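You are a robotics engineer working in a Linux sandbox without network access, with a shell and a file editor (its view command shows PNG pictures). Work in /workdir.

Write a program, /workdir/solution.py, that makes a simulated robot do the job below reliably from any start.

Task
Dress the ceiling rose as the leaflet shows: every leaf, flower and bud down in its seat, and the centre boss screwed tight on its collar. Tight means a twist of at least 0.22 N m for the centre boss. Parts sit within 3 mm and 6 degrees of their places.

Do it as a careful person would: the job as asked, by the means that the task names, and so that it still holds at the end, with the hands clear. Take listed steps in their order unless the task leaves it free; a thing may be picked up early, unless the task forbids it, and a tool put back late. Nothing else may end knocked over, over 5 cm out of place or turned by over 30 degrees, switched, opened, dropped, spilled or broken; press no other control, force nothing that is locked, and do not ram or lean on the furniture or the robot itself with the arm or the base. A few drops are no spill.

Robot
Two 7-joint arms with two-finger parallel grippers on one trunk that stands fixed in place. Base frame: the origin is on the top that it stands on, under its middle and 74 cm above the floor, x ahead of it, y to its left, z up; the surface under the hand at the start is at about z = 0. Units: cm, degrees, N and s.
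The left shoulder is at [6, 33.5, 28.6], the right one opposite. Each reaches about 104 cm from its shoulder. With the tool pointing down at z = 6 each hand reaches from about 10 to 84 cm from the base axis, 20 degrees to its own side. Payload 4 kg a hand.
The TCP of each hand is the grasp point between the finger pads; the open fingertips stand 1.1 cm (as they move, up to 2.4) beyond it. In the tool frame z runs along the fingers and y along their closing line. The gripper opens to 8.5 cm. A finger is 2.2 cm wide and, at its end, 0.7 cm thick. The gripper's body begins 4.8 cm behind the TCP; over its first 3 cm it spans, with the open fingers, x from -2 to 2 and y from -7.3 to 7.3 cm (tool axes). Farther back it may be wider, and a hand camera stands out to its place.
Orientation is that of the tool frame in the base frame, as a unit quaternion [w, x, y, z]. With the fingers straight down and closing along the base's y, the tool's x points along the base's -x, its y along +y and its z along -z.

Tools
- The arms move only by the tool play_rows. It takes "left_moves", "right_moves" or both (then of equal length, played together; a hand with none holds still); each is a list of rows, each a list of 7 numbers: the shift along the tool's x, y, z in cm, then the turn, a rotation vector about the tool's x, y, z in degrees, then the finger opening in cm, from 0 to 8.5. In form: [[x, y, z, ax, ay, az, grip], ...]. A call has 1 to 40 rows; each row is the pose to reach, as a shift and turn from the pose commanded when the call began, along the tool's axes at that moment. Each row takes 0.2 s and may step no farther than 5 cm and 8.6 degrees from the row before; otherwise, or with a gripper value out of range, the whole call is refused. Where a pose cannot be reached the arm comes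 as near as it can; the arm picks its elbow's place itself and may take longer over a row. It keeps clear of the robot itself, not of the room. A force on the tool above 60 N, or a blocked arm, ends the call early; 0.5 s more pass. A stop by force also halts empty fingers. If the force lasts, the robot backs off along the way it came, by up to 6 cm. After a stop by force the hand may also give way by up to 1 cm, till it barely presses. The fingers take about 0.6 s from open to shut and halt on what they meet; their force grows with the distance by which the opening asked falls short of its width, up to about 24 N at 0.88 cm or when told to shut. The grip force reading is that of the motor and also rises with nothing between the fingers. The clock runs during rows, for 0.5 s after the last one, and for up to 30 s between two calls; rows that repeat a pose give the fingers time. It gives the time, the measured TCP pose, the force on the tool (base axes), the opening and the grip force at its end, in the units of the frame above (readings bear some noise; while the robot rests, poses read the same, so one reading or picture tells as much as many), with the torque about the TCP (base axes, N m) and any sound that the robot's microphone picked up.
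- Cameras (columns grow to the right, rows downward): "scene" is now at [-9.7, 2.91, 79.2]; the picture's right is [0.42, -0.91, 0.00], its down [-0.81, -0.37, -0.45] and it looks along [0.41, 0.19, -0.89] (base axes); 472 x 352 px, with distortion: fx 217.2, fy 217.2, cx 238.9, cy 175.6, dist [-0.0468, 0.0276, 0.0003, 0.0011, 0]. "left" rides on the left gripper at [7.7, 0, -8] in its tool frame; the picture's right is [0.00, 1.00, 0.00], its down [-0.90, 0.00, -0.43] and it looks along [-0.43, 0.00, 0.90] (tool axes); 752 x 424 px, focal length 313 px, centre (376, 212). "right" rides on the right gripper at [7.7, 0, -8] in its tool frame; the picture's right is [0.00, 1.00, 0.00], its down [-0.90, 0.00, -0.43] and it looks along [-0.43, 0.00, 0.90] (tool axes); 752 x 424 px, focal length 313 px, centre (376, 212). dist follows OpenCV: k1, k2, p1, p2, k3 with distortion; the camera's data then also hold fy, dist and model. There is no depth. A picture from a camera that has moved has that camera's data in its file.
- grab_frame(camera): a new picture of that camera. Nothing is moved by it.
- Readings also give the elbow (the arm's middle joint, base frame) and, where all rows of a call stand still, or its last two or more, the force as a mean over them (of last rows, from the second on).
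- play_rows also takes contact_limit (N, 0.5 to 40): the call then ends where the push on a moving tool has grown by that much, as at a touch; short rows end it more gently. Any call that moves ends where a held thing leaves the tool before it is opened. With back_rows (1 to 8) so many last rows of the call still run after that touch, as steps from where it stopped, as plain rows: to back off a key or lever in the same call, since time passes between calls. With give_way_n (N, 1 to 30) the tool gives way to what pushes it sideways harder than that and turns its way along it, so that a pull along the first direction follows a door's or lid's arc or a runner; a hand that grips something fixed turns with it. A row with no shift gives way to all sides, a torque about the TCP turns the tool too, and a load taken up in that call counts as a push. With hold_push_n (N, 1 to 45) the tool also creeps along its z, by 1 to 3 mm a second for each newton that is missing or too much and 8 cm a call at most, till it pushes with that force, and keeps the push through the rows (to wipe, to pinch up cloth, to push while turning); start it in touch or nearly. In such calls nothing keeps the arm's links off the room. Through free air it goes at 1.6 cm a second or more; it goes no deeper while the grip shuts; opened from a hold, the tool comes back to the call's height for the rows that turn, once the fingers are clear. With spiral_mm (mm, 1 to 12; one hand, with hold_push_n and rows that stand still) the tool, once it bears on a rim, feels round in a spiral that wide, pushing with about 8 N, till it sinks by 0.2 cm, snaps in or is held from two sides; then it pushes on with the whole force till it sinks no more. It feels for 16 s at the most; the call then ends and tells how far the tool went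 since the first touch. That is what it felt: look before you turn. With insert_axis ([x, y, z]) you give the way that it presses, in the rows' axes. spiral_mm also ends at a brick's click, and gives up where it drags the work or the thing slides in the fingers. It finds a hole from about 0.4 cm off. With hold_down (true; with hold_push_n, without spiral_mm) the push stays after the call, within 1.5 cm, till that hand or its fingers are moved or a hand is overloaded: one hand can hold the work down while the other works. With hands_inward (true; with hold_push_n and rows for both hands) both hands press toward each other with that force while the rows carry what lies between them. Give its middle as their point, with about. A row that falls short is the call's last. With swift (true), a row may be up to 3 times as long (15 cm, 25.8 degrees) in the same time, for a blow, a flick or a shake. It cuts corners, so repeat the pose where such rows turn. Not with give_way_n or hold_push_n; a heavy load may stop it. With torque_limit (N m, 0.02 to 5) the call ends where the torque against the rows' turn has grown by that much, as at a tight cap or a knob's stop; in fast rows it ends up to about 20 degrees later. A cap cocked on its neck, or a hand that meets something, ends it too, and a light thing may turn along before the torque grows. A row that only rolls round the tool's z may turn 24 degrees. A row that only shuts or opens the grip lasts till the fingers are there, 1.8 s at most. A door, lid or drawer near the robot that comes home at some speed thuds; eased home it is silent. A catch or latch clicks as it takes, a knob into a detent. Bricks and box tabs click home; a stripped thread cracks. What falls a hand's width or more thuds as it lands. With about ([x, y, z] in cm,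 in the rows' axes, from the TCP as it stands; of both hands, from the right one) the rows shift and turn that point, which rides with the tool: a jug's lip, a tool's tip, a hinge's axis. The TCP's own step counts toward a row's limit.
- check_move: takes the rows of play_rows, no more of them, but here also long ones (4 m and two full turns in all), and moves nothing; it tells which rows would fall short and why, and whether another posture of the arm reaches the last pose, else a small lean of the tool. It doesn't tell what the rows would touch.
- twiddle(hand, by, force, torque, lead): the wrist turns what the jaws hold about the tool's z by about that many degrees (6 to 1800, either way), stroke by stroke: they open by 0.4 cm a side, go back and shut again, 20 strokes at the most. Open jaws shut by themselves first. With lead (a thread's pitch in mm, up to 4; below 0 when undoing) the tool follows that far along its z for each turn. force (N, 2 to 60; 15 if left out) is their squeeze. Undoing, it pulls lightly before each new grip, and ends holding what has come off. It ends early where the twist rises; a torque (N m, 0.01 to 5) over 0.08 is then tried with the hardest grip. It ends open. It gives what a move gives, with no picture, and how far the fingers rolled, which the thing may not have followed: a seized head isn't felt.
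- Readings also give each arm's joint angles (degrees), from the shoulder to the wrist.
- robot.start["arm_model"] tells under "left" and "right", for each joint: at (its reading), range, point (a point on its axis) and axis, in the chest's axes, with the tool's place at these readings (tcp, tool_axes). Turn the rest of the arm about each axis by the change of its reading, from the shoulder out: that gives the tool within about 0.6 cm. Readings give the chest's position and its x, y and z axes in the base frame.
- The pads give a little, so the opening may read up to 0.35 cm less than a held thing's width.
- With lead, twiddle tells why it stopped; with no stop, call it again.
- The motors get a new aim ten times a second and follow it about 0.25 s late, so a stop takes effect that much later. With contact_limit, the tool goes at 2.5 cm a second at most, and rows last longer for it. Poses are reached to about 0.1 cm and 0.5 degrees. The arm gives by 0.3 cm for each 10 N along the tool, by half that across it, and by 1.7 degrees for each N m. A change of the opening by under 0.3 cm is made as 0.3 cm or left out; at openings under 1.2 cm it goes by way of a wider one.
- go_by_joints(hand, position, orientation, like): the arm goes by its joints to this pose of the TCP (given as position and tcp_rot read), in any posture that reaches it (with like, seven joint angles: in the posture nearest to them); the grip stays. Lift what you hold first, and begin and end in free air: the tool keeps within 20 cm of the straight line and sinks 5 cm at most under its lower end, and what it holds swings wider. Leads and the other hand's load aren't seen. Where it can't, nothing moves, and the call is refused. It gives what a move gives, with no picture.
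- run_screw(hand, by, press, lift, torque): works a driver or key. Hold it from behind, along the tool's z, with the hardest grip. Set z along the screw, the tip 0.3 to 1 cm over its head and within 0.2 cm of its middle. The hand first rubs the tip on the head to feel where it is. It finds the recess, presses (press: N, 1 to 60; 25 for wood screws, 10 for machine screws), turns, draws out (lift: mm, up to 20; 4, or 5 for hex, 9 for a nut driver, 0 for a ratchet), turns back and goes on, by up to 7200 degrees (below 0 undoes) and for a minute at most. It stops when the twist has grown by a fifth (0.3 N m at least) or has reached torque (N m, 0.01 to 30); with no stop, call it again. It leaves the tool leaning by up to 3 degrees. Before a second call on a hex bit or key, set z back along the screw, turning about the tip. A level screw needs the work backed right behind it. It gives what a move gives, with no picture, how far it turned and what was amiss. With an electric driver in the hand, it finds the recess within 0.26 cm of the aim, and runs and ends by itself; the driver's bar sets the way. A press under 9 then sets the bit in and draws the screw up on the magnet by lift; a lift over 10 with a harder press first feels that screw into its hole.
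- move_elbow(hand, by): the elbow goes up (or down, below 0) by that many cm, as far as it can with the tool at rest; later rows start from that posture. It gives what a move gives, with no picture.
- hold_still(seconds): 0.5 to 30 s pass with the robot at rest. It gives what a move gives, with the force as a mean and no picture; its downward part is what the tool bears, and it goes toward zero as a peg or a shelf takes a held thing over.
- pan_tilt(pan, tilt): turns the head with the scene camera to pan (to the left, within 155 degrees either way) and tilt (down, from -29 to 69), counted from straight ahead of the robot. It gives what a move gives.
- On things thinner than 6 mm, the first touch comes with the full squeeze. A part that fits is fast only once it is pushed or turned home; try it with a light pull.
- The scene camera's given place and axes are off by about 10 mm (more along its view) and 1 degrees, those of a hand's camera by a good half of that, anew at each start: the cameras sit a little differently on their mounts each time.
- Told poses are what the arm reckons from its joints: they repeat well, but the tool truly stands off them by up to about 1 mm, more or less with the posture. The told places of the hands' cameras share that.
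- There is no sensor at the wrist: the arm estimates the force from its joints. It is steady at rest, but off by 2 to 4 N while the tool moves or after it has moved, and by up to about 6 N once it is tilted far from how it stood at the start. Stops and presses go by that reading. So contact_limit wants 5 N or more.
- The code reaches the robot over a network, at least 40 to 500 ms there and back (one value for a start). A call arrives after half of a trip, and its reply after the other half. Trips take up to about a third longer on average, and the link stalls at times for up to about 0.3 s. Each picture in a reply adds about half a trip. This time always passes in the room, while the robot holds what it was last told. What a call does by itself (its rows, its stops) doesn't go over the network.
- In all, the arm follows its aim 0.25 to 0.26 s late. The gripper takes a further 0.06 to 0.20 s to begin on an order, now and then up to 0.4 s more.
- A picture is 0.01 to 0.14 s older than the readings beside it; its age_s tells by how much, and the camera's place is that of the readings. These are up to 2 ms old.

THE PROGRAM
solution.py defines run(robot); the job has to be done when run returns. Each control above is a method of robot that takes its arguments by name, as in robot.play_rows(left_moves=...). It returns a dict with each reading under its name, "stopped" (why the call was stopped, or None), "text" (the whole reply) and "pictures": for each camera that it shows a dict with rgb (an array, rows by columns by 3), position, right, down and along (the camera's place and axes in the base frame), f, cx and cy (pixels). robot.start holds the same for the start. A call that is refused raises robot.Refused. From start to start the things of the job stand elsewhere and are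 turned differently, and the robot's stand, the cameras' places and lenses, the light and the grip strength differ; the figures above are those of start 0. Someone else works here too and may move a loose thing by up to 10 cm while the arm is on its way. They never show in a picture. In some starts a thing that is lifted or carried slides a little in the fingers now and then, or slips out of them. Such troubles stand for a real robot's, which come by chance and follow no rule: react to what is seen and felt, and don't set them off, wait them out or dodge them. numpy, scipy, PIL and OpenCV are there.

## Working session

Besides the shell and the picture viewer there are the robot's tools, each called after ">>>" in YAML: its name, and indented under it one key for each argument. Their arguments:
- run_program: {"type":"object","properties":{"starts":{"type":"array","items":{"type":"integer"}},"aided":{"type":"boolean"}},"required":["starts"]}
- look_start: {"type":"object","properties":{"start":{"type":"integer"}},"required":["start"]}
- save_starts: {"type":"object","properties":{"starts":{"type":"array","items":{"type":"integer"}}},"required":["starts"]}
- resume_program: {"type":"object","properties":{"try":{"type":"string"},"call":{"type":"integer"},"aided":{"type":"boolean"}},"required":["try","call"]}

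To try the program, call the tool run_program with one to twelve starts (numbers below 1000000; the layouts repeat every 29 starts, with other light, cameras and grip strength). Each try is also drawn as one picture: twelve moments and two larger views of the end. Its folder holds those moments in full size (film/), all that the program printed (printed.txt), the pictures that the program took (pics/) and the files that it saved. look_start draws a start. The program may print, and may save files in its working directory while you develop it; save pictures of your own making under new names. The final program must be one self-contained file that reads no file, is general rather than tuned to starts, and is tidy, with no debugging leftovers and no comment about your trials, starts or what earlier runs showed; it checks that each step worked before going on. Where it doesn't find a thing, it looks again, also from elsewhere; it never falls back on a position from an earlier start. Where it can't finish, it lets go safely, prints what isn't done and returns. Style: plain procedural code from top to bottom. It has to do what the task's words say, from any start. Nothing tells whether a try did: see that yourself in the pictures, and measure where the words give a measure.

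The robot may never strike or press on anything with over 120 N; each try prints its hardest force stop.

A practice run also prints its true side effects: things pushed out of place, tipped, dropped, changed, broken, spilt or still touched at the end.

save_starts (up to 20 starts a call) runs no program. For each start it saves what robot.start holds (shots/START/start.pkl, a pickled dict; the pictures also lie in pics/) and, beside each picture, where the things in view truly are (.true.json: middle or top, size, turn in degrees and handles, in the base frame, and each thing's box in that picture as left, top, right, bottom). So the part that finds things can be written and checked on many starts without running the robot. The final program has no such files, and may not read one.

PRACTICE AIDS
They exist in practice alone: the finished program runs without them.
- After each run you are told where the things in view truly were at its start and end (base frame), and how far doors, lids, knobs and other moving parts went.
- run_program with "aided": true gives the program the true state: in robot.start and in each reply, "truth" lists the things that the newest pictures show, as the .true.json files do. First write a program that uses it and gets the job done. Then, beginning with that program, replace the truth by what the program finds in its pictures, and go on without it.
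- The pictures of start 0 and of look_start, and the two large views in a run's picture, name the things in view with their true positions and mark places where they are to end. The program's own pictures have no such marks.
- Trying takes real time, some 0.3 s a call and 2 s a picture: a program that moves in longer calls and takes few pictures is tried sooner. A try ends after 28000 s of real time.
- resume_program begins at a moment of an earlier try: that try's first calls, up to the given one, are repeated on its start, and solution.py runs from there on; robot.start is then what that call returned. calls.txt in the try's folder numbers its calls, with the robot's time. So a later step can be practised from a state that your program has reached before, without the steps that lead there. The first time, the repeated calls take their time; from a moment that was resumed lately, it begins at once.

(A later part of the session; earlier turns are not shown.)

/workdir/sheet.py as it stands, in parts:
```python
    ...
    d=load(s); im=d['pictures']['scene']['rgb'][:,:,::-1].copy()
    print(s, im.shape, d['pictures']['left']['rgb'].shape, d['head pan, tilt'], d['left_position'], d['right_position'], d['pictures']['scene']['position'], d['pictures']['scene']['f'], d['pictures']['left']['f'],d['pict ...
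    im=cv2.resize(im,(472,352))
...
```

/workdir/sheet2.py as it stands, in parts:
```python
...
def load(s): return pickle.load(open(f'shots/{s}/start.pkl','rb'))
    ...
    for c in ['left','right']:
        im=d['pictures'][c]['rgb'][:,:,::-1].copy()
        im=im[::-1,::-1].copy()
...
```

```bash
cd /workdir; cat > tr.py <<'E'
import json,collections,numpy as np
import pickle
for s in range(29):
    th={}
    for c in ['scene','left','right']:
        for t in json.load(open(f'shots/{s}/pics/000_{c}.true.json'))['things']:
            th[(t['name'],tuple(t['centre']))]=t
    print(s,dict(collections.Counter(k[0] for k in th)), set((t['name'][8:],tuple(t['size']),t['tilt']) for t in th.values()))
    for n in sorted(set(k[0] for k in th)):
        print('    ',n,[ (k[1][0],k[1][1]) for k in th if k[0]==n])
E
python3 tr.py
```

```text
0 {'plaster leaf': 4, 'plaster flower': 6, 'plaster bud': 6} {('leaf', (7.6, 4.0, 2.0), 0), ('flower', (3.4, 3.4, 2.0), 0), ('bud', (1.8, 1.8, 2.6), 0)}
     plaster bud [(11.3, 23.7), (42.6, -0.3), (5.6, 6.6), (3.9, -15.3), (25.6, -5.1), (19.9, -16.5)]
     plaster flower [(10.1, -7.2), (21.5, -11.4), (39.0, 7.9), (21.9, 0.1), (10.1, 12.7), (36.5, 1.1)]
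     plaster leaf [(15.3, 74.7), (49.8, 60.9), (22.0, 44.5), (0.4, 45.4)]
1 {'plaster leaf': 4, 'plaster flower': 6, 'plaster bud': 6} {('leaf', (7.6, 4.0, 2.0), 0), ('flower', (3.4, 3.4, 2.0), 0), ('bud', (1.8, 1.8, 2.6), 0)}
     plaster bud [(50.0, -24.7), (40.7, -11.5), (43.3, -19.4), (18.8, -8.4), (32.1, -24.6), (29.8, -38.8)]
     plaster flower [(35.6, -15.3), (13.0, -4.6), (38.0, -33.4), (46.6, -9.4), (21.4, -18.9), (15.4, -27.9)]
     plaster leaf [(5.4, 20.3), (49.5, 43.8), (24.3, 36.8), (35.9, 32.7)]
2 {'plaster leaf': 6, 'plaster flower': 5, 'plaster bud': 5} {('leaf', (7.6, 4.0, 2.0), 0), ('flower', (3.4, 3.4, 2.0), 0), ('bud', (1.8, 1.8, 2.6), 0)}
     plaster bud [(51.5, -37.7), (15.7, -14.7), (50.2, -46.1), (42.3, -39.4), (10.7, -20.1)]
     plaster flower [(44.1, -29.1), (44.3, -45.8), (38.1, -30.4), (28.8, -40.9), (25.0, -50.2)]
     plaster leaf [(44.1, 14.4), (19.3, 10.5), (4.0, 24.1), (33.2, 9.2), (25.8, 22.5), (52.4, 32.6)]
3 {'plaster leaf': 5, 'plaster flower': 6, 'plaster bud': 5} {('leaf', (7.6, 4.0, 2.0), 0), ('flower', (3.4, 3.4, 2.0), 0), ('bud', (1.8, 1.8, 2.6), 0)}
     plaster bud [(15.3, -21.1), (4.7, -18.6), (44.2, -31.9), (49.3, -17.0), (46.7, -21.2)]
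     plaster flower [(14.8, -5.3), (39.7, -21.0), (13.7, 1.2), (21.3, -22.1), (28.1, -8.1), (54.7, -21.7)]
     plaster leaf [(18.4, 37.1), (27.3, 39.8), (42.9, 45.4), (30.2, 55.4), (54.9, 43.7)]
4 {'plaster leaf': 6, 'plaster flower': 6, 'plaster bud': 4} {('leaf', (7.6, 4.0, 2.0), 0), ('flower', (3.4, 3.4, 2.0), 0), ('bud', (1.8, 1.8, 2.6), 0)}
     plaster bud [(33.7, -31.1), (13.3, -28.4), (39.4, -17.1), (30.4, -39.6)]
     plaster flower [(43.3, -46.3), (33.9, -24.3), (26.1, -25.4), (13.0, 4.7), (12.3, -2.6), (47.9, -33.0)]
     plaster leaf [(43.7, 31.3), (45.9, 45.6), (18.4, 40.9), (32.8, 20.4), (14.3, 20.1), (58.4, 23.7)]
5 {'plaster leaf': 5, 'plaster flower': 6, 'plaster bud': 5} {('leaf', (7.6, 4.0, 2.0), 0), ('flower', (3.4, 3.4, 2.0), 0), ('bud', (1.8, 1.8, 2.6), 0)}
     plaster bud [(21.7, -12.6), (42.8, -2.6), (23.3, -0.3), (34.2, 1.3), (7.3, 6.5)]
     plaster flower [(9.8, 22.6), (14.3, 10.6), (50.9, -12.9), (37.5, -8.5), (13.1, -17.5), (52.6, -1.3)]
     plaster leaf [(41.0, 52.1), (36.3, 42.3), (44.7, 43.1), (26.1, 46.9), (44.5, 59.8)]
6 {'plaster leaf': 6, 'plaster bud': 6, 'plaster flower': 4} {('leaf', (7.6, 4.0, 2.0), 0), ('flower', (3.4, 3.4, 2.0), 0), ('bud', (1.8, 1.8, 2.6), 0)}
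     plaster bud [(51.3, -52.4), (16.8, -29.3), (51.6, -17.7), (41.3, -35.8), (22.4, -27.8), (31.0, -28.6)]
     plaster flower [(28.8, -46.2), (21.7, -43.8), (33.2, -33.7), (50.3, -33.0)]
     plaster leaf [(14.0, -18.8), (12.8, 6.2), (29.6, 11.1), (14.4, 19.5), (39.8, 26.7), (56.0, 31.2)]
7 {'plaster leaf': 6, 'plaster flower': 5, 'plaster bud': 5} {('leaf', (7.6, 4.0, 2.0), 0), ('flower', (3.4, 3.4, 2.0), 0), ('bud', (1.8, 1.8, 2.6), 0)}
     plaster bud [(24.1, -38.0), (53.5, -23.4), (36.0, -45.6), (51.0, -41.7), (37.7, -29.6)]
     plaster flower [(31.2, -33.2), (39.0, -39.5), (40.5, -52.9), (17.6, -30.3), (51.5, -33.8)]
     plaster leaf [(5.2, 15.0), (23.9, 12.0), (26.2, 34.9), (38.4, 35.5), (49.8, 16.1), (40.1, 14.0)]
8 {'plaster leaf': 6, 'plaster flower': 5, 'plaster bud': 4, 'fluted collar': 1} {('leaf', (7.6, 4.0, 2.0), 0), ('ollar', (5.6, 5.3, 1.4), 0), ('flower', (3.4, 3.4, 2.0), 0), ('bud', (1.8, 1.8, 2.6), 0)}
     fluted collar [(6.0, 16.7)]
     plaster bud [(33.5, -19.3), (43.0, -23.1), (42.4, -39.7), (52.3, -14.4)]
     plaster flower [(38.0, -32.8), (50.9, -36.0), (51.9, -24.2), (36.5, -24.4), (27.4, -37.1)]
     plaster leaf [(21.6, 50.6), (16.3, 33.0), (49.0, 24.8), (27.5, 21.3), (39.0, 22.9), (28.5, 31.6)]
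9 {'plaster leaf': 6, 'plaster flower': 5, 'plaster bud': 5} {('leaf', (7.6, 4.0, 2.0), 0), ('flower', (3.4, 3.4, 2.0), 0), ('bud', (1.8, 1.8, 2.6), 0)}
     plaster bud [(56.7, -41.1), (37.3, -44.9), (32.2, -43.3), (44.1, 19.5), (53.6, 5.0)]
     plaster flower [(46.8, -28.3), (35.2, -26.7), (17.1, -23.8), (42.2, -35.3), (22.0, -30.5)]
     plaster leaf [(6.5, 12.7), (24.9, 22.9), (23.6, 39.7), (34.4, 21.3), (44.8, 41.1), (30.7, 32.2)]
10 {'plaster leaf': 5, 'plaster flower': 6, 'plaster bud': 5} {('leaf', (7.6, 4.0, 2.0), 0), ('flower', (3.4, 3.4, 2.0), 0), ('bud', (1.8, 1.8, 2.6), 0)}
     plaster bud [(16.0, -22.4), (14.8, 7.2), (13.9, 0.3), (39.9, -27.5), (48.4, -13.5)]
     plaster flower [(40.6, -16.3), (19.2, -15.7), (15.2, -7.2), (26.3, -21.6), (53.2, -20.3), (51.8, 4.8)]
     plaster leaf [(12.2, 24.8), (37.9, 37.8), (22.7, 52.8), (52.4, 51.8), (39.1, 56.1)]
11 {'plaster leaf': 5, 'plaster flower': 6, 'plaster bud': 5} {('leaf', (7.6, 4.0, 2.0), 0), ('flower', (3.4, 3.4, 2.0), 0), ('bud', (1.8, 1.8, 2.6), 0)}
     plaster bud [(22.7, -42.2), (24.9, -37.9), (45.1, -28.9), (44.9, -34.7), (49.3, -21.7)]
     plaster flower [(34.0, -24.7), (33.1, -34.8), (40.9, -20.7), (13.1, -25.6), (30.7, -18.3), (10.5, -13.0)]
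     plaster leaf [(10.2, 5.5), (29.1, 34.9), (35.4, 24.1), (50.1, 39.6), (14.3, 21.7)]
12 {'plaster leaf': 6, 'plaster flower': 5, 'plaster bud': 5} {('leaf', (7.6, 4.0, 2.0), 0), ('flower', (3.4, 3.4, 2.0), 0), ('bud', (1.8, 1.8, 2.6), 0)}
     plaster bud [(16.6, -0.3), (33.7, 0.0), (5.9, 15.5), (23.2, 1.5), (44.2, -6.7)]
     plaster flower [(-1.9, -11.0), (9.1, -16.6), (42.0, -12.5), (15.2, -29.9), (28.8, -7.9)]
     plaster leaf [(31.0, 67.1), (-3.4, 41.7), (-3.7, 56.2), (23.5, 38.3), (34.1, 40.5), (31.7, 54.1)]
13 {'plaster leaf': 6, 'plaster flower': 5, 'plaster bud': 5} {('leaf', (7.6, 4.0, 2.0), 0), ('flower', (3.4, 3.4, 2.0), 0), ('bud', (1.8, 1.8, 2.6), 0)}
     plaster bud [(40.7, 1.9), (43.1, -12.6), (47.7, -15.9), (53.9, -6.5), (36.2, 2.0)]
     plaster flower [(15.3, -16.2), (31.0, -17.0), (26.8, -6.8), (37.1, -5.1), (26.8, -0.3)]
     plaster leaf [(23.9, 42.7), (9.9, 24.4), (48.2, 66.2), (53.8, 49.5), (13.3, 61.9), (23.9, 53.6)]
14 {'plaster leaf': 6, 'plaster flower': 5, 'plaster bud': 5} {('leaf', (7.6, 4.0, 2.0), 0), ('flower', (3.4, 3.4, 2.0), 0), ('bud', (1.8, 1.8, 2.6), 0)}
     plaster bud [(47.0, -32.9), (33.7, -44.4), (30.5, -39.9), (22.5, -45.2), (39.8, -34.3)]
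     plaster flower [(33.0, -29.3), (18.8, -21.9), (33.7, -22.0), (58.1, -32.9), (14.3, -6.6)]
     plaster leaf [(14.5, 29.7), (31.8, 35.9), (10.9, 10.2), (42.6, 28.1), (24.8, 22.9), (18.6, 40.6)]
15 {'plaster leaf': 5, 'plaster flower': 6, 'plaster bud': 5} {('leaf', (7.6, 4.0, 2.0), 0), ('flower', (3.4, 3.4, 2.0), 0), ('bud', (1.8, 1.8, 2.6), 0)}
     plaster bud [(35.4, -4.2), (-1.9, 11.0), (44.2, -16.6), (6.9, -7.5), (27.7, -4.2)]
     plaster flower [(26.9, -9.0), (24.4, -19.8), (18.8, -15.6), (36.5, 1.2), (0.3, -18.9), (17.1, -3.4)]
     plaster leaf [(15.0, 36.6), (-5.4, 20.9), (29.3, 42.0), (0.9, 64.8), (-6.7, 39.7)]
16 {'plaster leaf': 6, 'plaster flower': 6, 'plaster bud': 3, 'fluted collar': 1} {('leaf', (7.6, 4.0, 2.0), 0), ('ollar', (5.6, 5.3, 1.4), 0), ('flower', (3.4, 3.4, 2.0), 0), ('bud', (1.8, 1.8, 2.6), 0)}
     fluted collar [(42.8, 16.9)]
     plaster bud [(54.3, -26.9), (51.6, -13.5), (34.0, -53.7)]
     plaster flower [(30.8, -41.3), (46.8, -40.1), (9.7, -24.4), (17.8, -35.6), (37.2, -32.8), (47.9, -31.8)]
     plaster leaf [(14.4, 16.2), (42.7, 38.9), (33.4, 13.2), (31.0, 25.0), (14.3, 6.2), (30.9, 37.0)]
17 {'plaster leaf': 6, 'plaster flower': 6, 'plaster bud': 4} {('leaf', (7.6, 4.0, 2.0), 0), ('flower', (3.4, 3.4, 2.0), 0), ('bud', (1.8, 1.8, 2.6), 0)}
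     plaster bud [(36.6, -22.3), (36.5, -34.9), (48.7, -20.1), (34.4, -26.9)]
     plaster flower [(25.0, -29.3), (42.8, -21.5), (42.5, -29.3), (24.0, -36.5), (12.5, -3.7), (44.4, -42.9)]
     plaster leaf [(9.2, 16.5), (49.6, 45.0), (17.2, 26.8), (52.4, 34.5), (27.4, 32.9), (38.8, 38.0)]
18 {'plaster leaf': 6, 'plaster flower': 5, 'plaster bud': 5} {('leaf', (7.6, 4.0, 2.0), 0), ('flower', (3.4, 3.4, 2.0), 0), ('bud', (1.8, 1.8, 2.6), 0)}
     plaster bud [(51.9, 7.7), (34.4, -34.5), (6.1, -14.0), (16.1, -18.0), (42.0, -29.8)]
     plaster flower [(42.2, -43.3), (40.7, -22.1), (30.2, -22.8), (46.4, -21.0), (22.5, -20.3)]
     plaster leaf [(23.6, 33.4), (30.6, 48.1), (33.3, 38.4), (11.6, 1.6), (57.0, 28.0), (27.4, 24.6)]
19 {'plaster leaf': 6, 'plaster flower': 5, 'plaster bud': 5} {('leaf', (7.6, 4.0, 2.0), 0), ('flower', (3.4, 3.4, 2.0), 0), ('bud', (1.8, 1.8, 2.6), 0)}
     plaster bud [(48.1, -37.9), (35.7, -40.8), (37.4, -55.3), (35.2, -51.3), (30.4, -37.8)]
     plaster flower [(14.8, -25.4), (51.0, -51.4), (28.4, -67.1), (30.4, -45.2), (54.3, -59.9)]
     plaster leaf [(31.3, 26.1), (25.6, 8.9), (35.9, 6.3), (5.3, -16.5), (37.7, 17.1), (53.8, 17.3)]
20 {'plaster leaf': 6, 'plaster flower': 4, 'plaster bud': 5, 'fluted collar': 1} {('leaf', (7.6, 4.0, 2.0), 0), ('ollar', (5.6, 5.3, 1.4), 0), ('flower', (3.4, 3.4, 2.0), 0), ('bud', (1.8, 1.8, 2.6), 0)}
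     fluted collar [(43.6, 9.2)]
     plaster bud [(48.0, -12.4), (31.0, -44.8), (40.0, -40.3), (34.5, -36.2), (23.1, -36.9)]
     plaster flower [(50.5, -44.4), (26.5, -63.4), (41.0, -55.6), (41.2, -47.8)]
     plaster leaf [(6.2, 20.7), (15.3, 6.3), (42.7, 32.7), (2.2, -13.4), (31.4, 10.0), (22.6, 19.9)]
21 {'plaster flower': 6, 'plaster bud': 6, 'plaster leaf': 4} {('leaf', (7.6, 4.0, 2.0), 0), ('flower', (3.4, 3.4, 2.0), 0), ('bud', (1.8, 1.8, 2.6), 0)}
     plaster bud [(9.8, -17.4), (28.2, -3.1), (30.2, -15.8), (46.3, -20.3), (29.8, -7.9), (46.1, -0.6)]
     plaster flower [(29.9, -23.9), (12.6, 9.7), (37.3, -3.5), (20.0, -15.3), (49.7, -9.3), (22.1, -2.6)]
     plaster leaf [(39.3, 49.7), (37.1, 41.1), (28.5, 42.6), (50.0, 50.1)]
22 {'plaster leaf': 6, 'plaster flower': 6, 'plaster bud': 4} {('leaf', (7.6, 4.0, 2.0), 0), ('flower', (3.4, 3.4, 2.0), 0), ('bud', (1.8, 1.8, 2.6), 0)}
     plaster bud [(52.4, -7.1), (45.9, -25.6), (38.5, -31.0), (42.6, -30.3)]
     plaster flower [(29.3, -37.7), (15.8, -37.3), (10.9, -24.7), (31.4, -19.6), (51.2, -24.0), (33.6, -26.0)]
     plaster leaf [(11.8, 0.3), (19.4, 32.2), (51.2, 36.9), (8.0, 16.7), (36.0, 22.4), (38.9, 39.3)]
23 {'plaster leaf': 6, 'plaster flower': 5, 'plaster bud': 5} {('leaf', (7.6, 4.0, 2.0), 0), ('flower', (3.4, 3.4, 2.0), 0), ('bud', (1.8, 1.8, 2.6), 0)}
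     plaster bud [(29.5, -27.6), (34.3, -46.3), (18.2, -37.2), (50.9, -1.9), (23.8, -25.7)]
     plaster flower [(60.7, -28.3), (46.0, -23.6), (33.6, -20.0), (26.4, -34.1), (26.0, -19.8)]
     plaster leaf [(34.3, 30.6), (12.6, 10.0), (20.5, 44.2), (19.7, 34.5), (32.5, 43.3), (21.2, 21.0)]
24 {'plaster leaf': 6, 'plaster flower': 5, 'plaster bud': 5} {('leaf', (7.6, 4.0, 2.0), 0), ('flower', (3.4, 3.4, 2.0), 0), ('bud', (1.8, 1.8, 2.6), 0)}
     plaster bud [(41.7, -22.9), (32.4, -19.9), (19.3, -30.5), (44.1, -16.8), (6.9, 4.5)]
     plaster flower [(6.9, -9.9), (15.1, -21.7), (13.5, -15.9), (21.7, -21.5), (30.4, -13.4)]
     plaster leaf [(4.4, 22.1), (24.1, 34.1), (50.4, 50.4), (33.7, 31.3), (33.3, 42.3), (32.4, 52.7)]
25 {'plaster leaf': 6, 'plaster flower': 5, 'plaster bud': 5} {('leaf', (7.6, 4.0, 2.0), 0), ('flower', (3.4, 3.4, 2.0), 0), ('bud', (1.8, 1.8, 2.6), 0)}
     plaster bud [(45.3, -16.1), (40.8, -20.4), (41.0, -33.6), (18.3, -22.7), (44.4, -26.6)]
     plaster flower [(11.6, -20.6), (25.1, -16.5), (39.4, -13.1), (10.0, -6.9), (26.0, -28.5)]
     plaster leaf [(51.2, 51.8), (18.5, 42.7), (31.9, 41.4), (36.3, 32.3), (55.0, 42.0), (35.9, 56.4)]
26 {'plaster leaf': 6, 'plaster flower': 6, 'plaster bud': 4} {('leaf', (7.6, 4.0, 2.0), 0), ('flower', (3.4, 3.4, 2.0), 0), ('bud', (1.8, 1.8, 2.6), 0)}
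     plaster bud [(37.8, -14.5), (36.7, -36.6), (52.2, -26.2), (51.5, -13.9)]
     plaster flower [(19.9, -20.1), (39.7, -22.8), (11.5, -21.3), (22.1, -28.1), (43.6, -30.8), (50.7, -18.9)]
     plaster leaf [(27.8, 29.9), (15.4, 39.2), (15.0, 23.0), (35.4, 40.5), (38.2, 27.8), (44.7, 54.9)]
27 {'plaster leaf': 5, 'plaster flower': 6, 'plaster bud': 5} {('leaf', (7.6, 4.0, 2.0), 0), ('flower', (3.4, 3.4, 2.0), 0), ('bud', (1.8, 1.8, 2.6), 0)}
     plaster bud [(49.1, -18.5), (23.7, -31.1), (35.3, -28.7), (28.1, -11.2), (8.6, -7.1)]
     plaster flower [(34.6, -17.5), (49.2, -27.8), (10.5, 2.3), (25.2, -19.2), (41.4, -14.4), (11.7, -24.6)]
     plaster leaf [(8.4, 13.5), (7.5, 51.2), (54.9, 35.9), (28.1, 33.5), (19.6, 38.1)]
28 {'plaster leaf': 5, 'plaster flower': 6, 'plaster bud': 5} {('leaf', (7.6, 4.0, 2.0), 0), ('flower', (3.4, 3.4, 2.0), 0), ('bud', (1.8, 1.8, 2.6), 0)}
     plaster bud [(28.1, -20.5), (40.7, -20.6), (38.5, -36.8), (50.8, -19.6), (53.0, -15.6)]
     plaster flower [(40.5, -26.6), (24.3, -31.8), (14.5, -4.7), (12.3, -18.6), (40.6, -14.5), (31.4, -15.8)]
     plaster leaf [(33.9, 49.3), (41.3, 37.3), (28.9, 33.2), (16.3, 35.7), (10.2, 18.2)]
```

```bash
cd /workdir; cat > geo.py <<'E'
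import numpy as np, cv2, pickle, json
def load(s): return pickle.load(open(f'/workdir/shots/{s}/start.pkl','rb'))
def project(pic,P):
    P=np.asarray(P,float); d=P-np.asarray(pic['position'])
    z=d@np.asarray(pic['along']); z=np.where(z<1e-3,np.nan,z)
    x=d@np.asarray(pic['right'])/z; y=d@np.asarray(pic['down'])/z
    if 'dist' in pic:
        k1,k2,p1,p2,k3=pic['dist']; r2=x*x+y*y; r2=np.where(r2>3,np.nan,r2)
        g=1+k1*r2+k2*r2*r2+k3*r2**3
        x,y=x*g+2*p1*x*y+p2*(r2+2*x*x), y*g+p1*(r2+2*y*y)+2*p2*x*y
    return np.stack([pic['cx']+pic['f']*x,pic['cy']+pic.get('fy',pic['f'])*y],-1)
def topview(pic,x0,x1,y0,y1,res,z=0):
    xs=np.arange(x1,x0,-res); ys=np.arange(y1,y0,-res)
    X,Y=np.meshgrid(xs,ys,indexing='ij')
    uv=np.nan_to_num(project(pic,np.stack([X,Y,np.full_like(X,z)],-1)),nan=-10).astype(np.float32)
    return cv2.remap(pic['rgb'],uv[...,0],uv[...,1],cv2.INTER_LINEAR)
def grid(im,x0,x1,y0,y1,res,step=10):
    im=im.copy()
    for x in range(int(np.ceil(x0/step))*step,int(x1)+1,step):
        r=int((x1-x)/res); cv2.line(im,(0,r),(im.shape[1],r),(0,120,0),1); cv2.putText(im,str(x),(2,r-2),0,0.4,(0,255,0),1)
    for y in range(int(np.ceil(y0/step))*step,int(y1)+1,step):
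        c=int((y1-y)/res); cv2.line(im,(c,0),(c,im.shape[0]),(0,120,0),1); cv2.putText(im,str(y),(c+2,12),0,0.4,(0,255,0),1)
    return im
E
cat > t.py <<'E'
from geo import *
for k,ss in enumerate([range(0,15),range(15,30)]):
    ims=[]
    for s in ss:
        s=s%29
        d=load(s); im=grid(topview(d['pictures']['scene'],-25,85,-85,90,0.28),-25,85,-85,90,0.28,20)
        cv2.putText(im,str(s),(30,40),0,0.9,(255,255,0),2)
        ims.append(im[:,:,::-1])
    cv2.imwrite(f'v/top{k}.png',np.vstack([np.hstack(ims[i:i+3]) for i in range(0,15,3)]))
E
python3 t.py
```

```text
(no output)
```

View /workdir/v/top0.png

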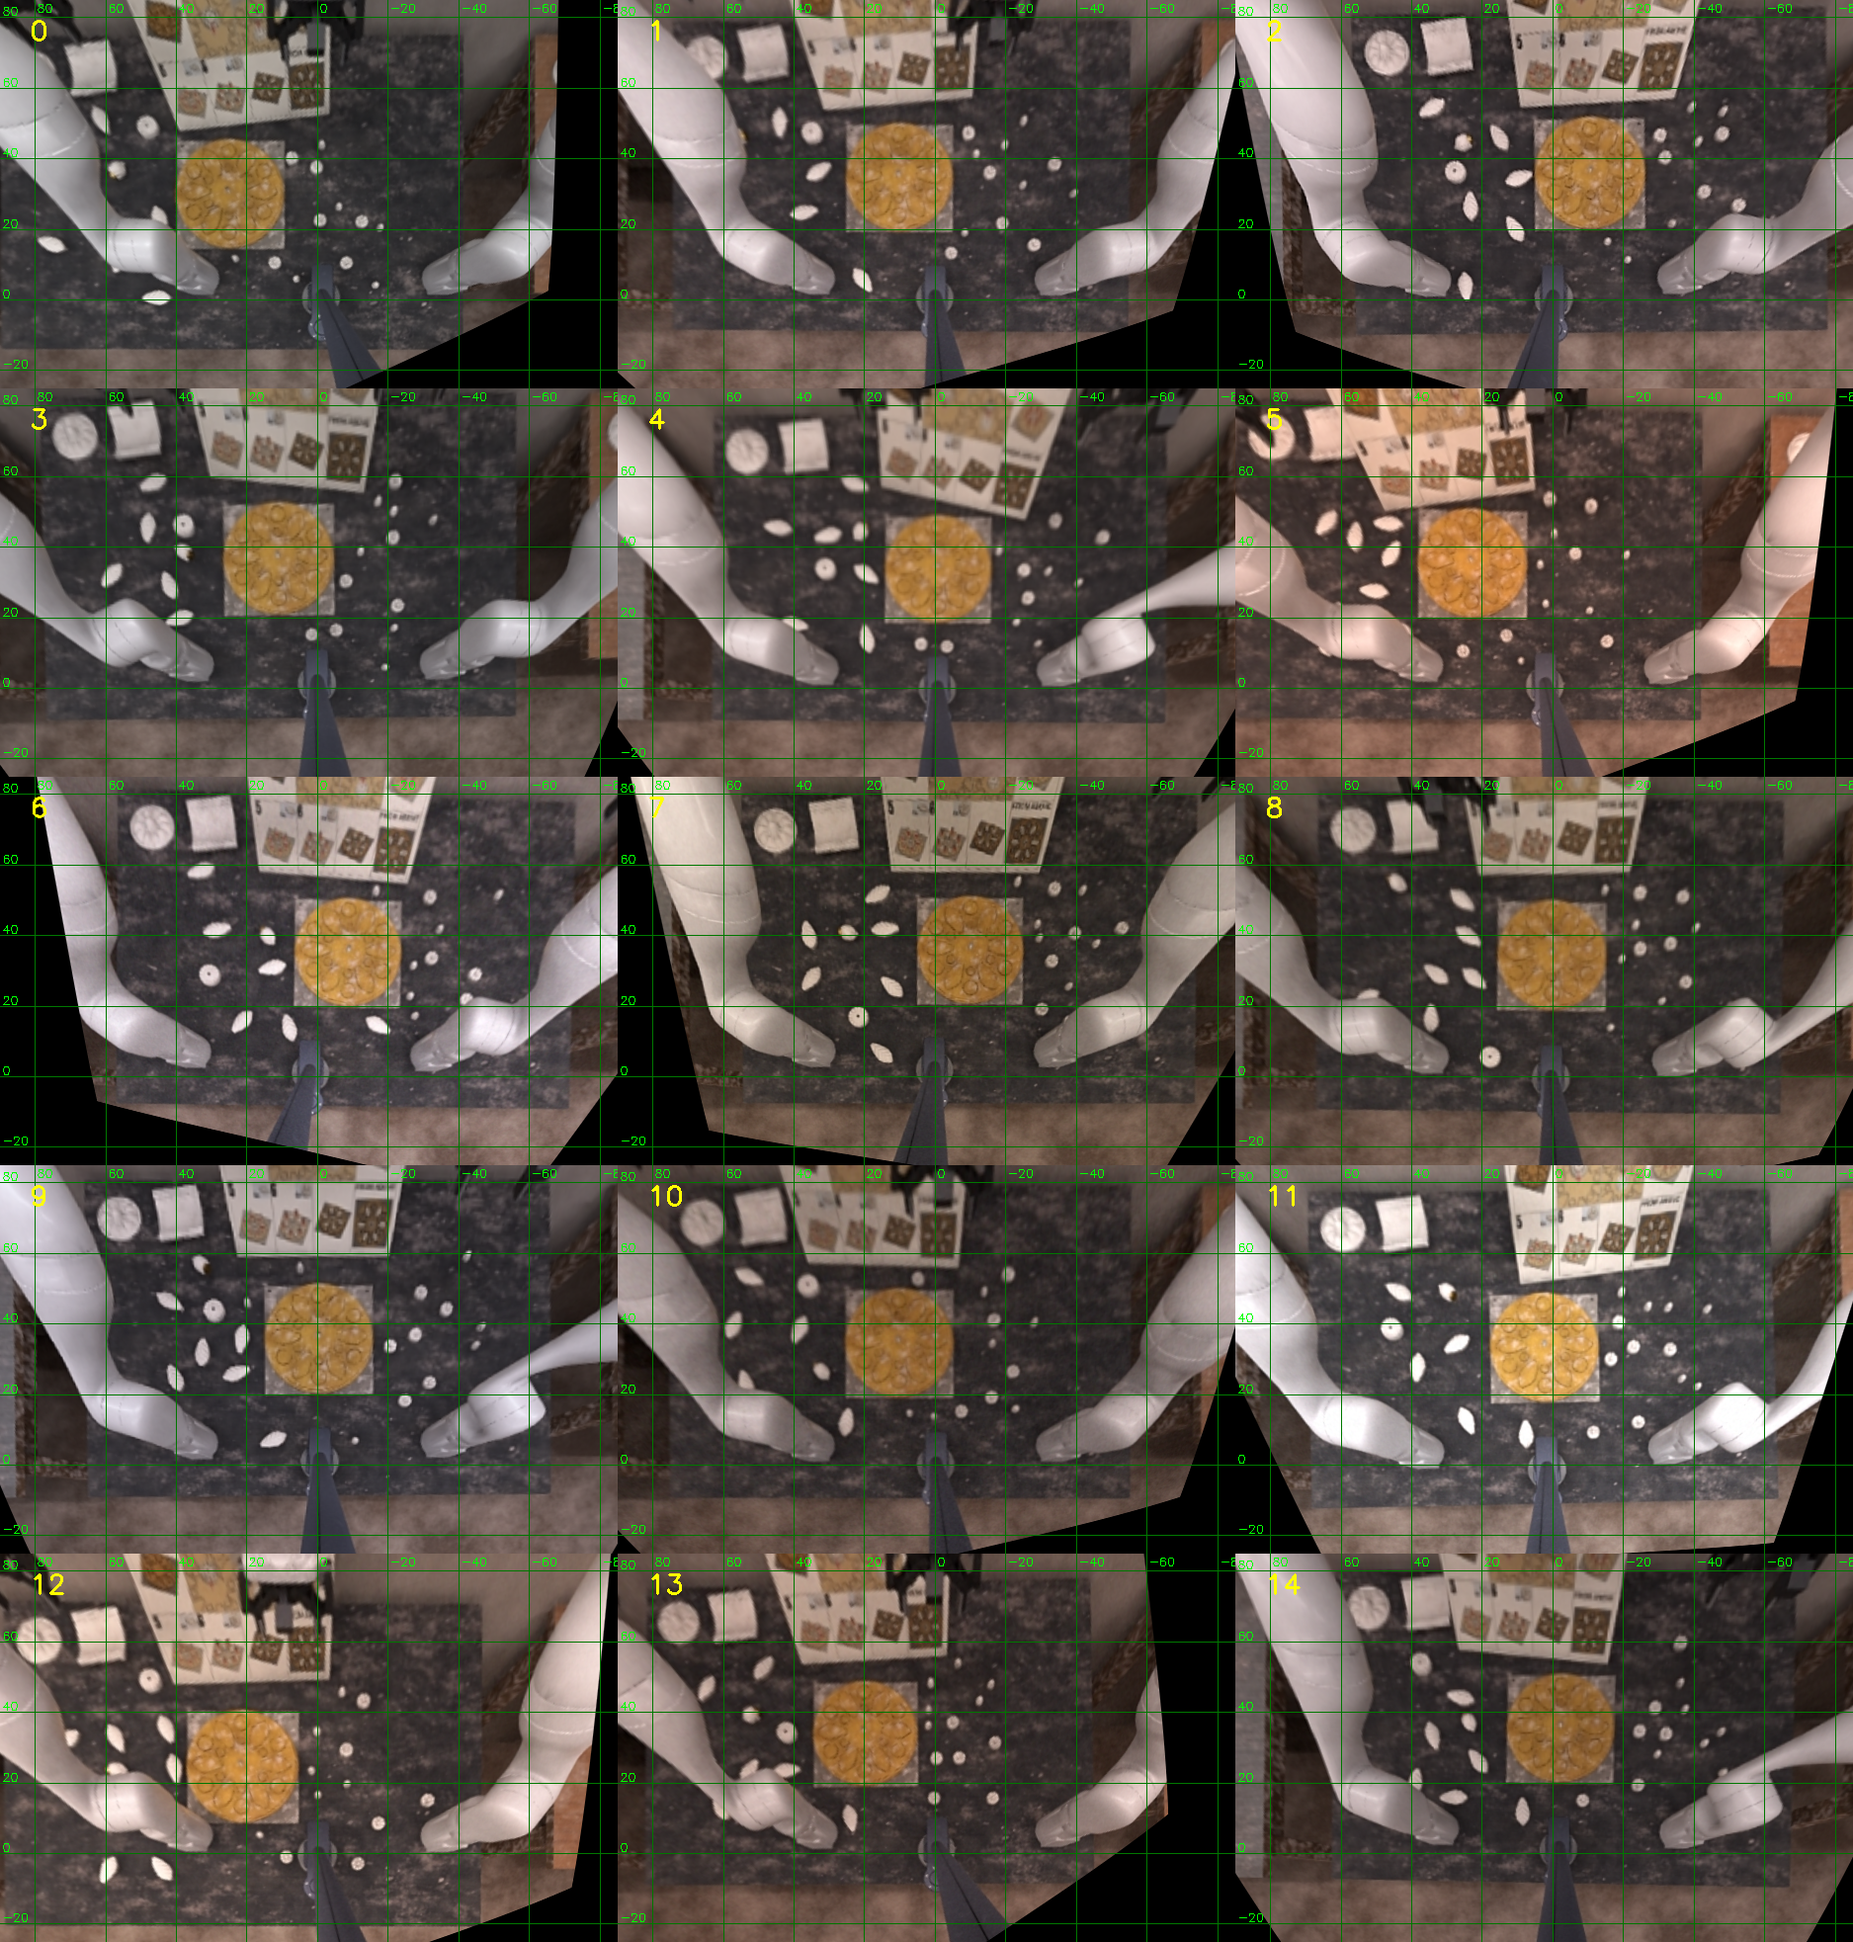

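View /workdir/v/top1.png

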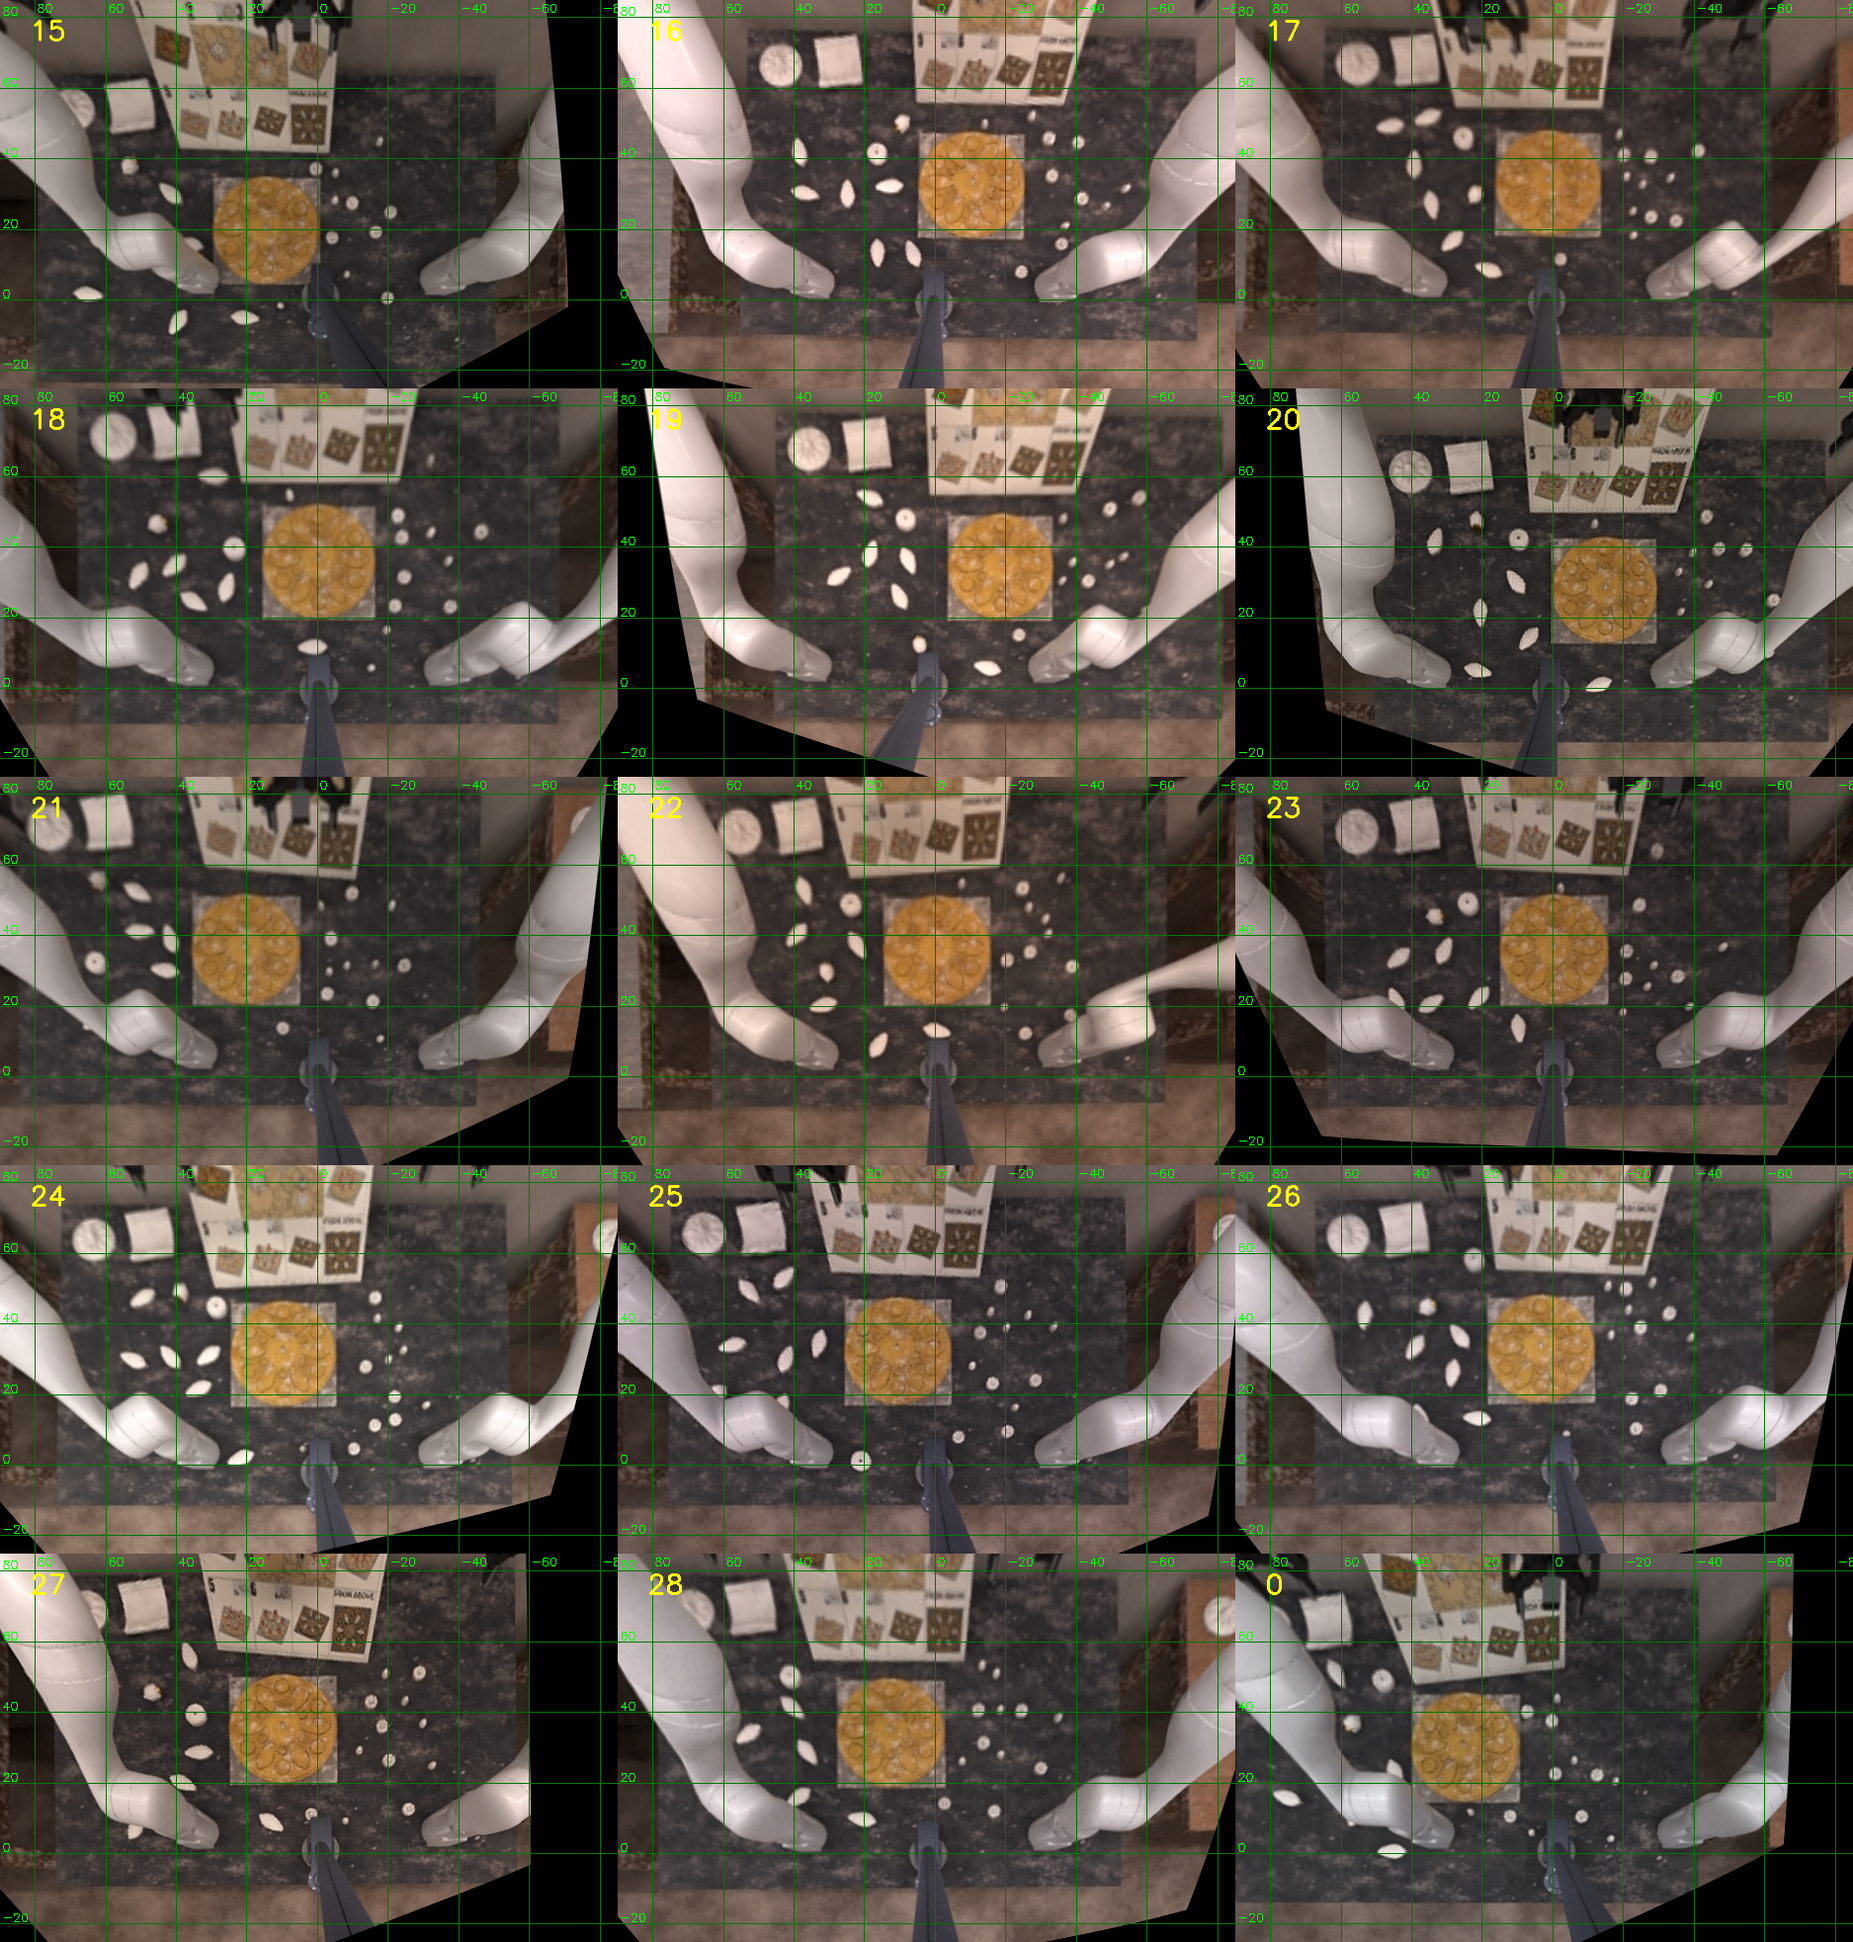

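```bash
cd /workdir; cat > lib0.py <<'E'
import numpy as np, cv2, pickle
from scipy.spatial.transform import Rotation as Rot
def rot_of(q): return Rot.from_quat([q[1],q[2],q[3],q[0]]).as_matrix()
def quat_of(R):
    q=Rot.from_matrix(R).as_quat(); return [float(q[3]),float(q[0]),float(q[1]),float(q[2])]
def rv(axis,deg): 
    a=np.asarray(axis,float); return Rot.from_rotvec(a/np.linalg.norm(a)*np.radians(deg)).as_matrix()
DOWN=np.diag([-1.,1,-1])
def down(yaw): return rv([0,0,1],yaw)@DOWN
class S: pass
st=S()
def init(robot):
    st.robot=robot; st.last=robot.start; st.grip={h:8.5 for h in ('left','right')}; st.n=0
def pose(h): return np.array(st.last[h+'_position'],float), rot_of(st.last[h+'_tcp_rot'])
def note(r):
    if 'left_position' in r: st.last=r
    return r
def rows_to(h,p,R,grip,step=4.0,turn=8.0,minrows=1):
    p0,R0=pose(h)
    d=R0.T@(np.asarray(p,float)-p0); w=np.degrees(Rot.from_matrix(R0.T@R).as_rotvec())
    n=max(minrows,int(np.ceil(max(np.linalg.norm(d)/step,np.linalg.norm(w)/turn))))
    return [list(map(float,np.r_[d*k/n,w*k/n,grip])) for k in range(1,n+1)]
def move(h,p,R,grip=None,step=4.0,**kw):
    if grip is not None: st.grip[h]=grip
    rows=rows_to(h,p,R,st.grip[h],step)
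    r=note(st.robot.play_rows(**{h+'_moves':rows[:40]},**kw))
    if r['stopped']: print('STOPPED',r['stopped'])
    return r
def snap(h,name):
    r=st.robot.grab_frame(camera=h)
    pic=r['pictures'][h]
    pickle.dump({'pic':pic,'last':{k:v for k,v in st.last.items() if k not in('pictures',)}},open(f'{name}.pkl','wb'))
    return pic
E
cat lib0.py > solution.py; cat >> solution.py <<'E'
def run(robot):
    init(robot)
    print(robot.start.get('truth'))
    r=move('left',[40,20,30],down(0))
    print(r['text']); print(r.keys(), r['pictures'].keys())
    r=robot.grab_frame(camera='left'); print(r['text'], r.keys())
    for i,(yaw,z) in enumerate([(0,12),(0,6),(60,6),(-60,6)]):
        r=move('left',[40,25,z],down(yaw)); print(r['text']); snap('left',f'boss{i}')
    r=move('left',[40,25,15],down(0))
    r=move('left',[20,20,12],down(0)); print(r['text']); snap('left','collar0')
    r=move('left',[18,21,6],down(0)); print(r['text']); snap('left','collar1')
    r=move('left',[20,20,15],down(0))
    r=move('left',[38,-10,18],down(0)); snap('left','rose0')
    r=move('left',[36,-10,10],down(0)); snap('left','rose1')
    r=move('left',[36,-10,7],down(0)); snap('left','rose2')
    r=move('left',[36,-10,20],down(0))
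    for i,(y,z) in enumerate([(0,16),(-18,16),(0,26),(-18,26)]):
        r=move('left',[48,y,z],rv([0,1,0],-40)@down(0)); print(r['text']); snap('left',f'leaflet{i}')
    rows=rows_to('left',[-5,45,3],down(0),8.5,step=30,turn=90)
    r=robot.check_move(left_moves=rows); print(r)
E
```

```text
(no output)
```

>>> run_program:
  starts: [7]
  aided: true

```text
start 7: the program ran to its end; ended at 31 s after 32 calls; force stops 0; side effects: none; picture: runs/004_start7/film.png
truly, at the start (base frame, cm): plaster leaf middle [5.2, 15.0, 1.0], turned -130.0 degrees; plaster flower middle [31.2, -33.2, 1.0], turned 25.0 degrees; plaster bud middle [24.1, -38.0, 1.3], turned -42.0 degrees; plaster leaf middle [23.9, 12.0, 1.0], turned -131.0 degrees; plaster flower middle [39.0, -39.5, 1.0], turned -165.0 degrees; plaster bud middle [53.5, -23.4, 1.3], turned -166.0 degrees; plaster leaf middle [26.2, 34.9, 1.0], turned -38.0 degrees; plaster flower middle [40.5, -52.9, 1.0], turned -141.0 degrees; plaster bud middle [36.0, -45.6, 1.3], turned 4.0 degrees; plaster leaf middle [38.4, 35.5, 1.0], turned -166.0 degrees; plaster flower middle [17.6, -30.3, 1.0], turned -4.0 degrees; plaster bud middle [51.0, -41.7, 1.3], turned 116.0 degrees; plaster leaf middle [49.8, 16.1, 1.0], turned -60.0 degrees; plaster bud middle [37.7, -29.6, 1.3], turned 116.0 degrees; plaster leaf middle [40.1, 14.0, 1.0], turned 95.0 degrees; plaster flower middle [51.5, -33.8, 1.0], turned -88.0 degrees
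truly, at the end (base frame, cm): plaster leaf middle [5.2, 15.0, 1.0], turned -130.0 degrees; plaster flower middle [31.2, -33.2, 1.0], turned 25.0 degrees; plaster bud middle [24.1, -38.0, 1.3], turned -42.0 degrees; plaster leaf middle [23.9, 12.0, 1.0], turned -131.0 degrees; plaster flower middle [39.0, -39.5, 1.0], turned -165.0 degrees; plaster bud middle [53.5, -23.4, 1.3], turned -166.0 degrees; plaster leaf middle [26.2, 34.9, 1.0], turned -38.0 degrees; plaster flower middle [40.5, -52.9, 1.0], turned -141.0 degrees; plaster bud middle [36.0, -45.6, 1.3], turned 4.0 degrees; plaster leaf middle [38.4, 35.5, 1.0], turned -166.0 degrees; plaster flower middle [17.6, -30.3, 1.0], turned -4.0 degrees; plaster bud middle [51.0, -41.7, 1.3], turned 116.0 degrees; plaster leaf middle [49.8, 16.1, 1.0], turned -60.0 degrees; plaster bud middle [37.7, -29.6, 1.3], turned 116.0 degrees; plaster leaf middle [40.1, 14.0, 1.0], turned 95.0 degrees; plaster flower middle [51.5, -33.8, 1.0], turned -88.0 degrees
the last pose from here; it does with the tool turned by [-15.0, 0.0, 0.0] degrees about the base axes)', 'left hand would fall short': 'row 2, 3 (row 2: joint 4 at its end (1 is at the shoulder); short by 12.4 cm and 5.0 degrees; no clear posture reaches the last pose from here; it does with the tool turned by [-15.0, 0.0, 0.0] degrees about the base axes)', 'truth': [{'name': 'plaster leaf', 'centre': [5.2, 15.0, 1.0], 'size': [7.6, 4.0, 2.0], 'yaw': -130.0, 'tilt': 0, 'foot_top_z': [0.0, 2.0]}, {'name': 'plaster flower', 'centre': [31.2, -33.2, 1.0], 'size': [3.4, 3.4, 2.0], 'yaw': 25.0, 'tilt': 0, 'foot_top_z': [0.0, 2.0]}, {'name': 'plaster bud', 'centre': [24.1, -38.0, 1.3], 'size': [1.8, 1.8, 2.6], 'yaw': -42.0, 'tilt': 0, 'foot_top_z': [0.0, 2.6]}, {'name':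 'plaster leaf', 'centre': [23.9, 12.0, 1.0], 'size': [7.6, 4.0, 2.0], 'yaw': -131.0, 'tilt': 0, 'foot_top_z': [0.0, 2.0]}, {'name': 'plaster flower', 'centre': [39.0, -39.5, 1.0], 'size': [3.4, 3.4, 2.0], 'yaw': -165.0, 'tilt': 0, 'foot_top_z': [0.0, 2.0]}, {'name': 'plaster bud', 'centre': [53.5, -23.4, 1.3], 'size': [1.8, 1.8, 2.6], 'yaw': -166.0, 'tilt': 0, 'foot_top_z': [0.0, 2.6]}, {'name': 'plaster leaf', 'centre': [26.2, 34.9, 1.0], 'size': [7.6, 4.0, 2.0], 'yaw': -38.0, 'tilt': 0, 'foot_top_z': [0.0, 2.0]}, {'name': 'plaster flower', 'centre': [40.5, -52.9, 1.0], 'size': [3.4, 3.4, 2.0], 'yaw': -141.0, 'tilt': 0, 'foot_top_z': [0.0, 2.0]}, {'name': 'plaster bud', 'centre': [36.0, -45.6, 1.3], 'size': [1.8, 1.8, 2.6], 'yaw': 4.0, 'tilt': 0, 'foot_top_z': [0.0, 2.6]}, {'name': 'plaster leaf', 'centre': [38.4, 35.5, 1.0], 'size': [7.6, 4.0, 2.0], 'yaw': -166.0, 'tilt': 0, 'foot_top_z': [0.0, 2.0]}, {'name': 'plaster flower', 'centre': [17.6, -30.3, 1.0], 'size': [3.4, 3.4, 2.0], 'yaw': -4.0, 'tilt': 0, 'foot_top_z': [0.0, 2.0]}, {'name': 'plaster bud', 'centre': [51.0, -41.7, 1.3], 'size': [1.8, 1.8, 2.6], 'yaw': 116.0, 'tilt': 0, 'foot_top_z': [0.0, 2.6]}, {'name': 'plaster leaf', 'centre': [49.8, 16.1, 1.0], 'size': [7.6, 4.0, 2.0], 'yaw': -60.0, 'tilt': 0, 'foot_top_z': [0.0, 2.0]}, {'name': 'plaster bud', 'centre': [37.7, -29.6, 1.3], 'size': [1.8, 1.8, 2.6], 'yaw': 116.0, 'tilt': 0, 'foot_top_z': [0.0, 2.6]}, {'name': 'plaster leaf', 'centre': [40.1, 14.0, 1.0], 'size': [7.6, 4.0, 2.0], 'yaw': 95.0, 'tilt': 0, 'foot_top_z': [0.0, 2.0]}, {'name': 'plaster flower', 'centre': [51.5, -33.8, 1.0], 'size': [3.4, 3.4, 2.0], 'yaw': -88.0, 'tilt': 0, 'foot_top_z': [0.0, 2.0]}], 'pictures': {}}
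```

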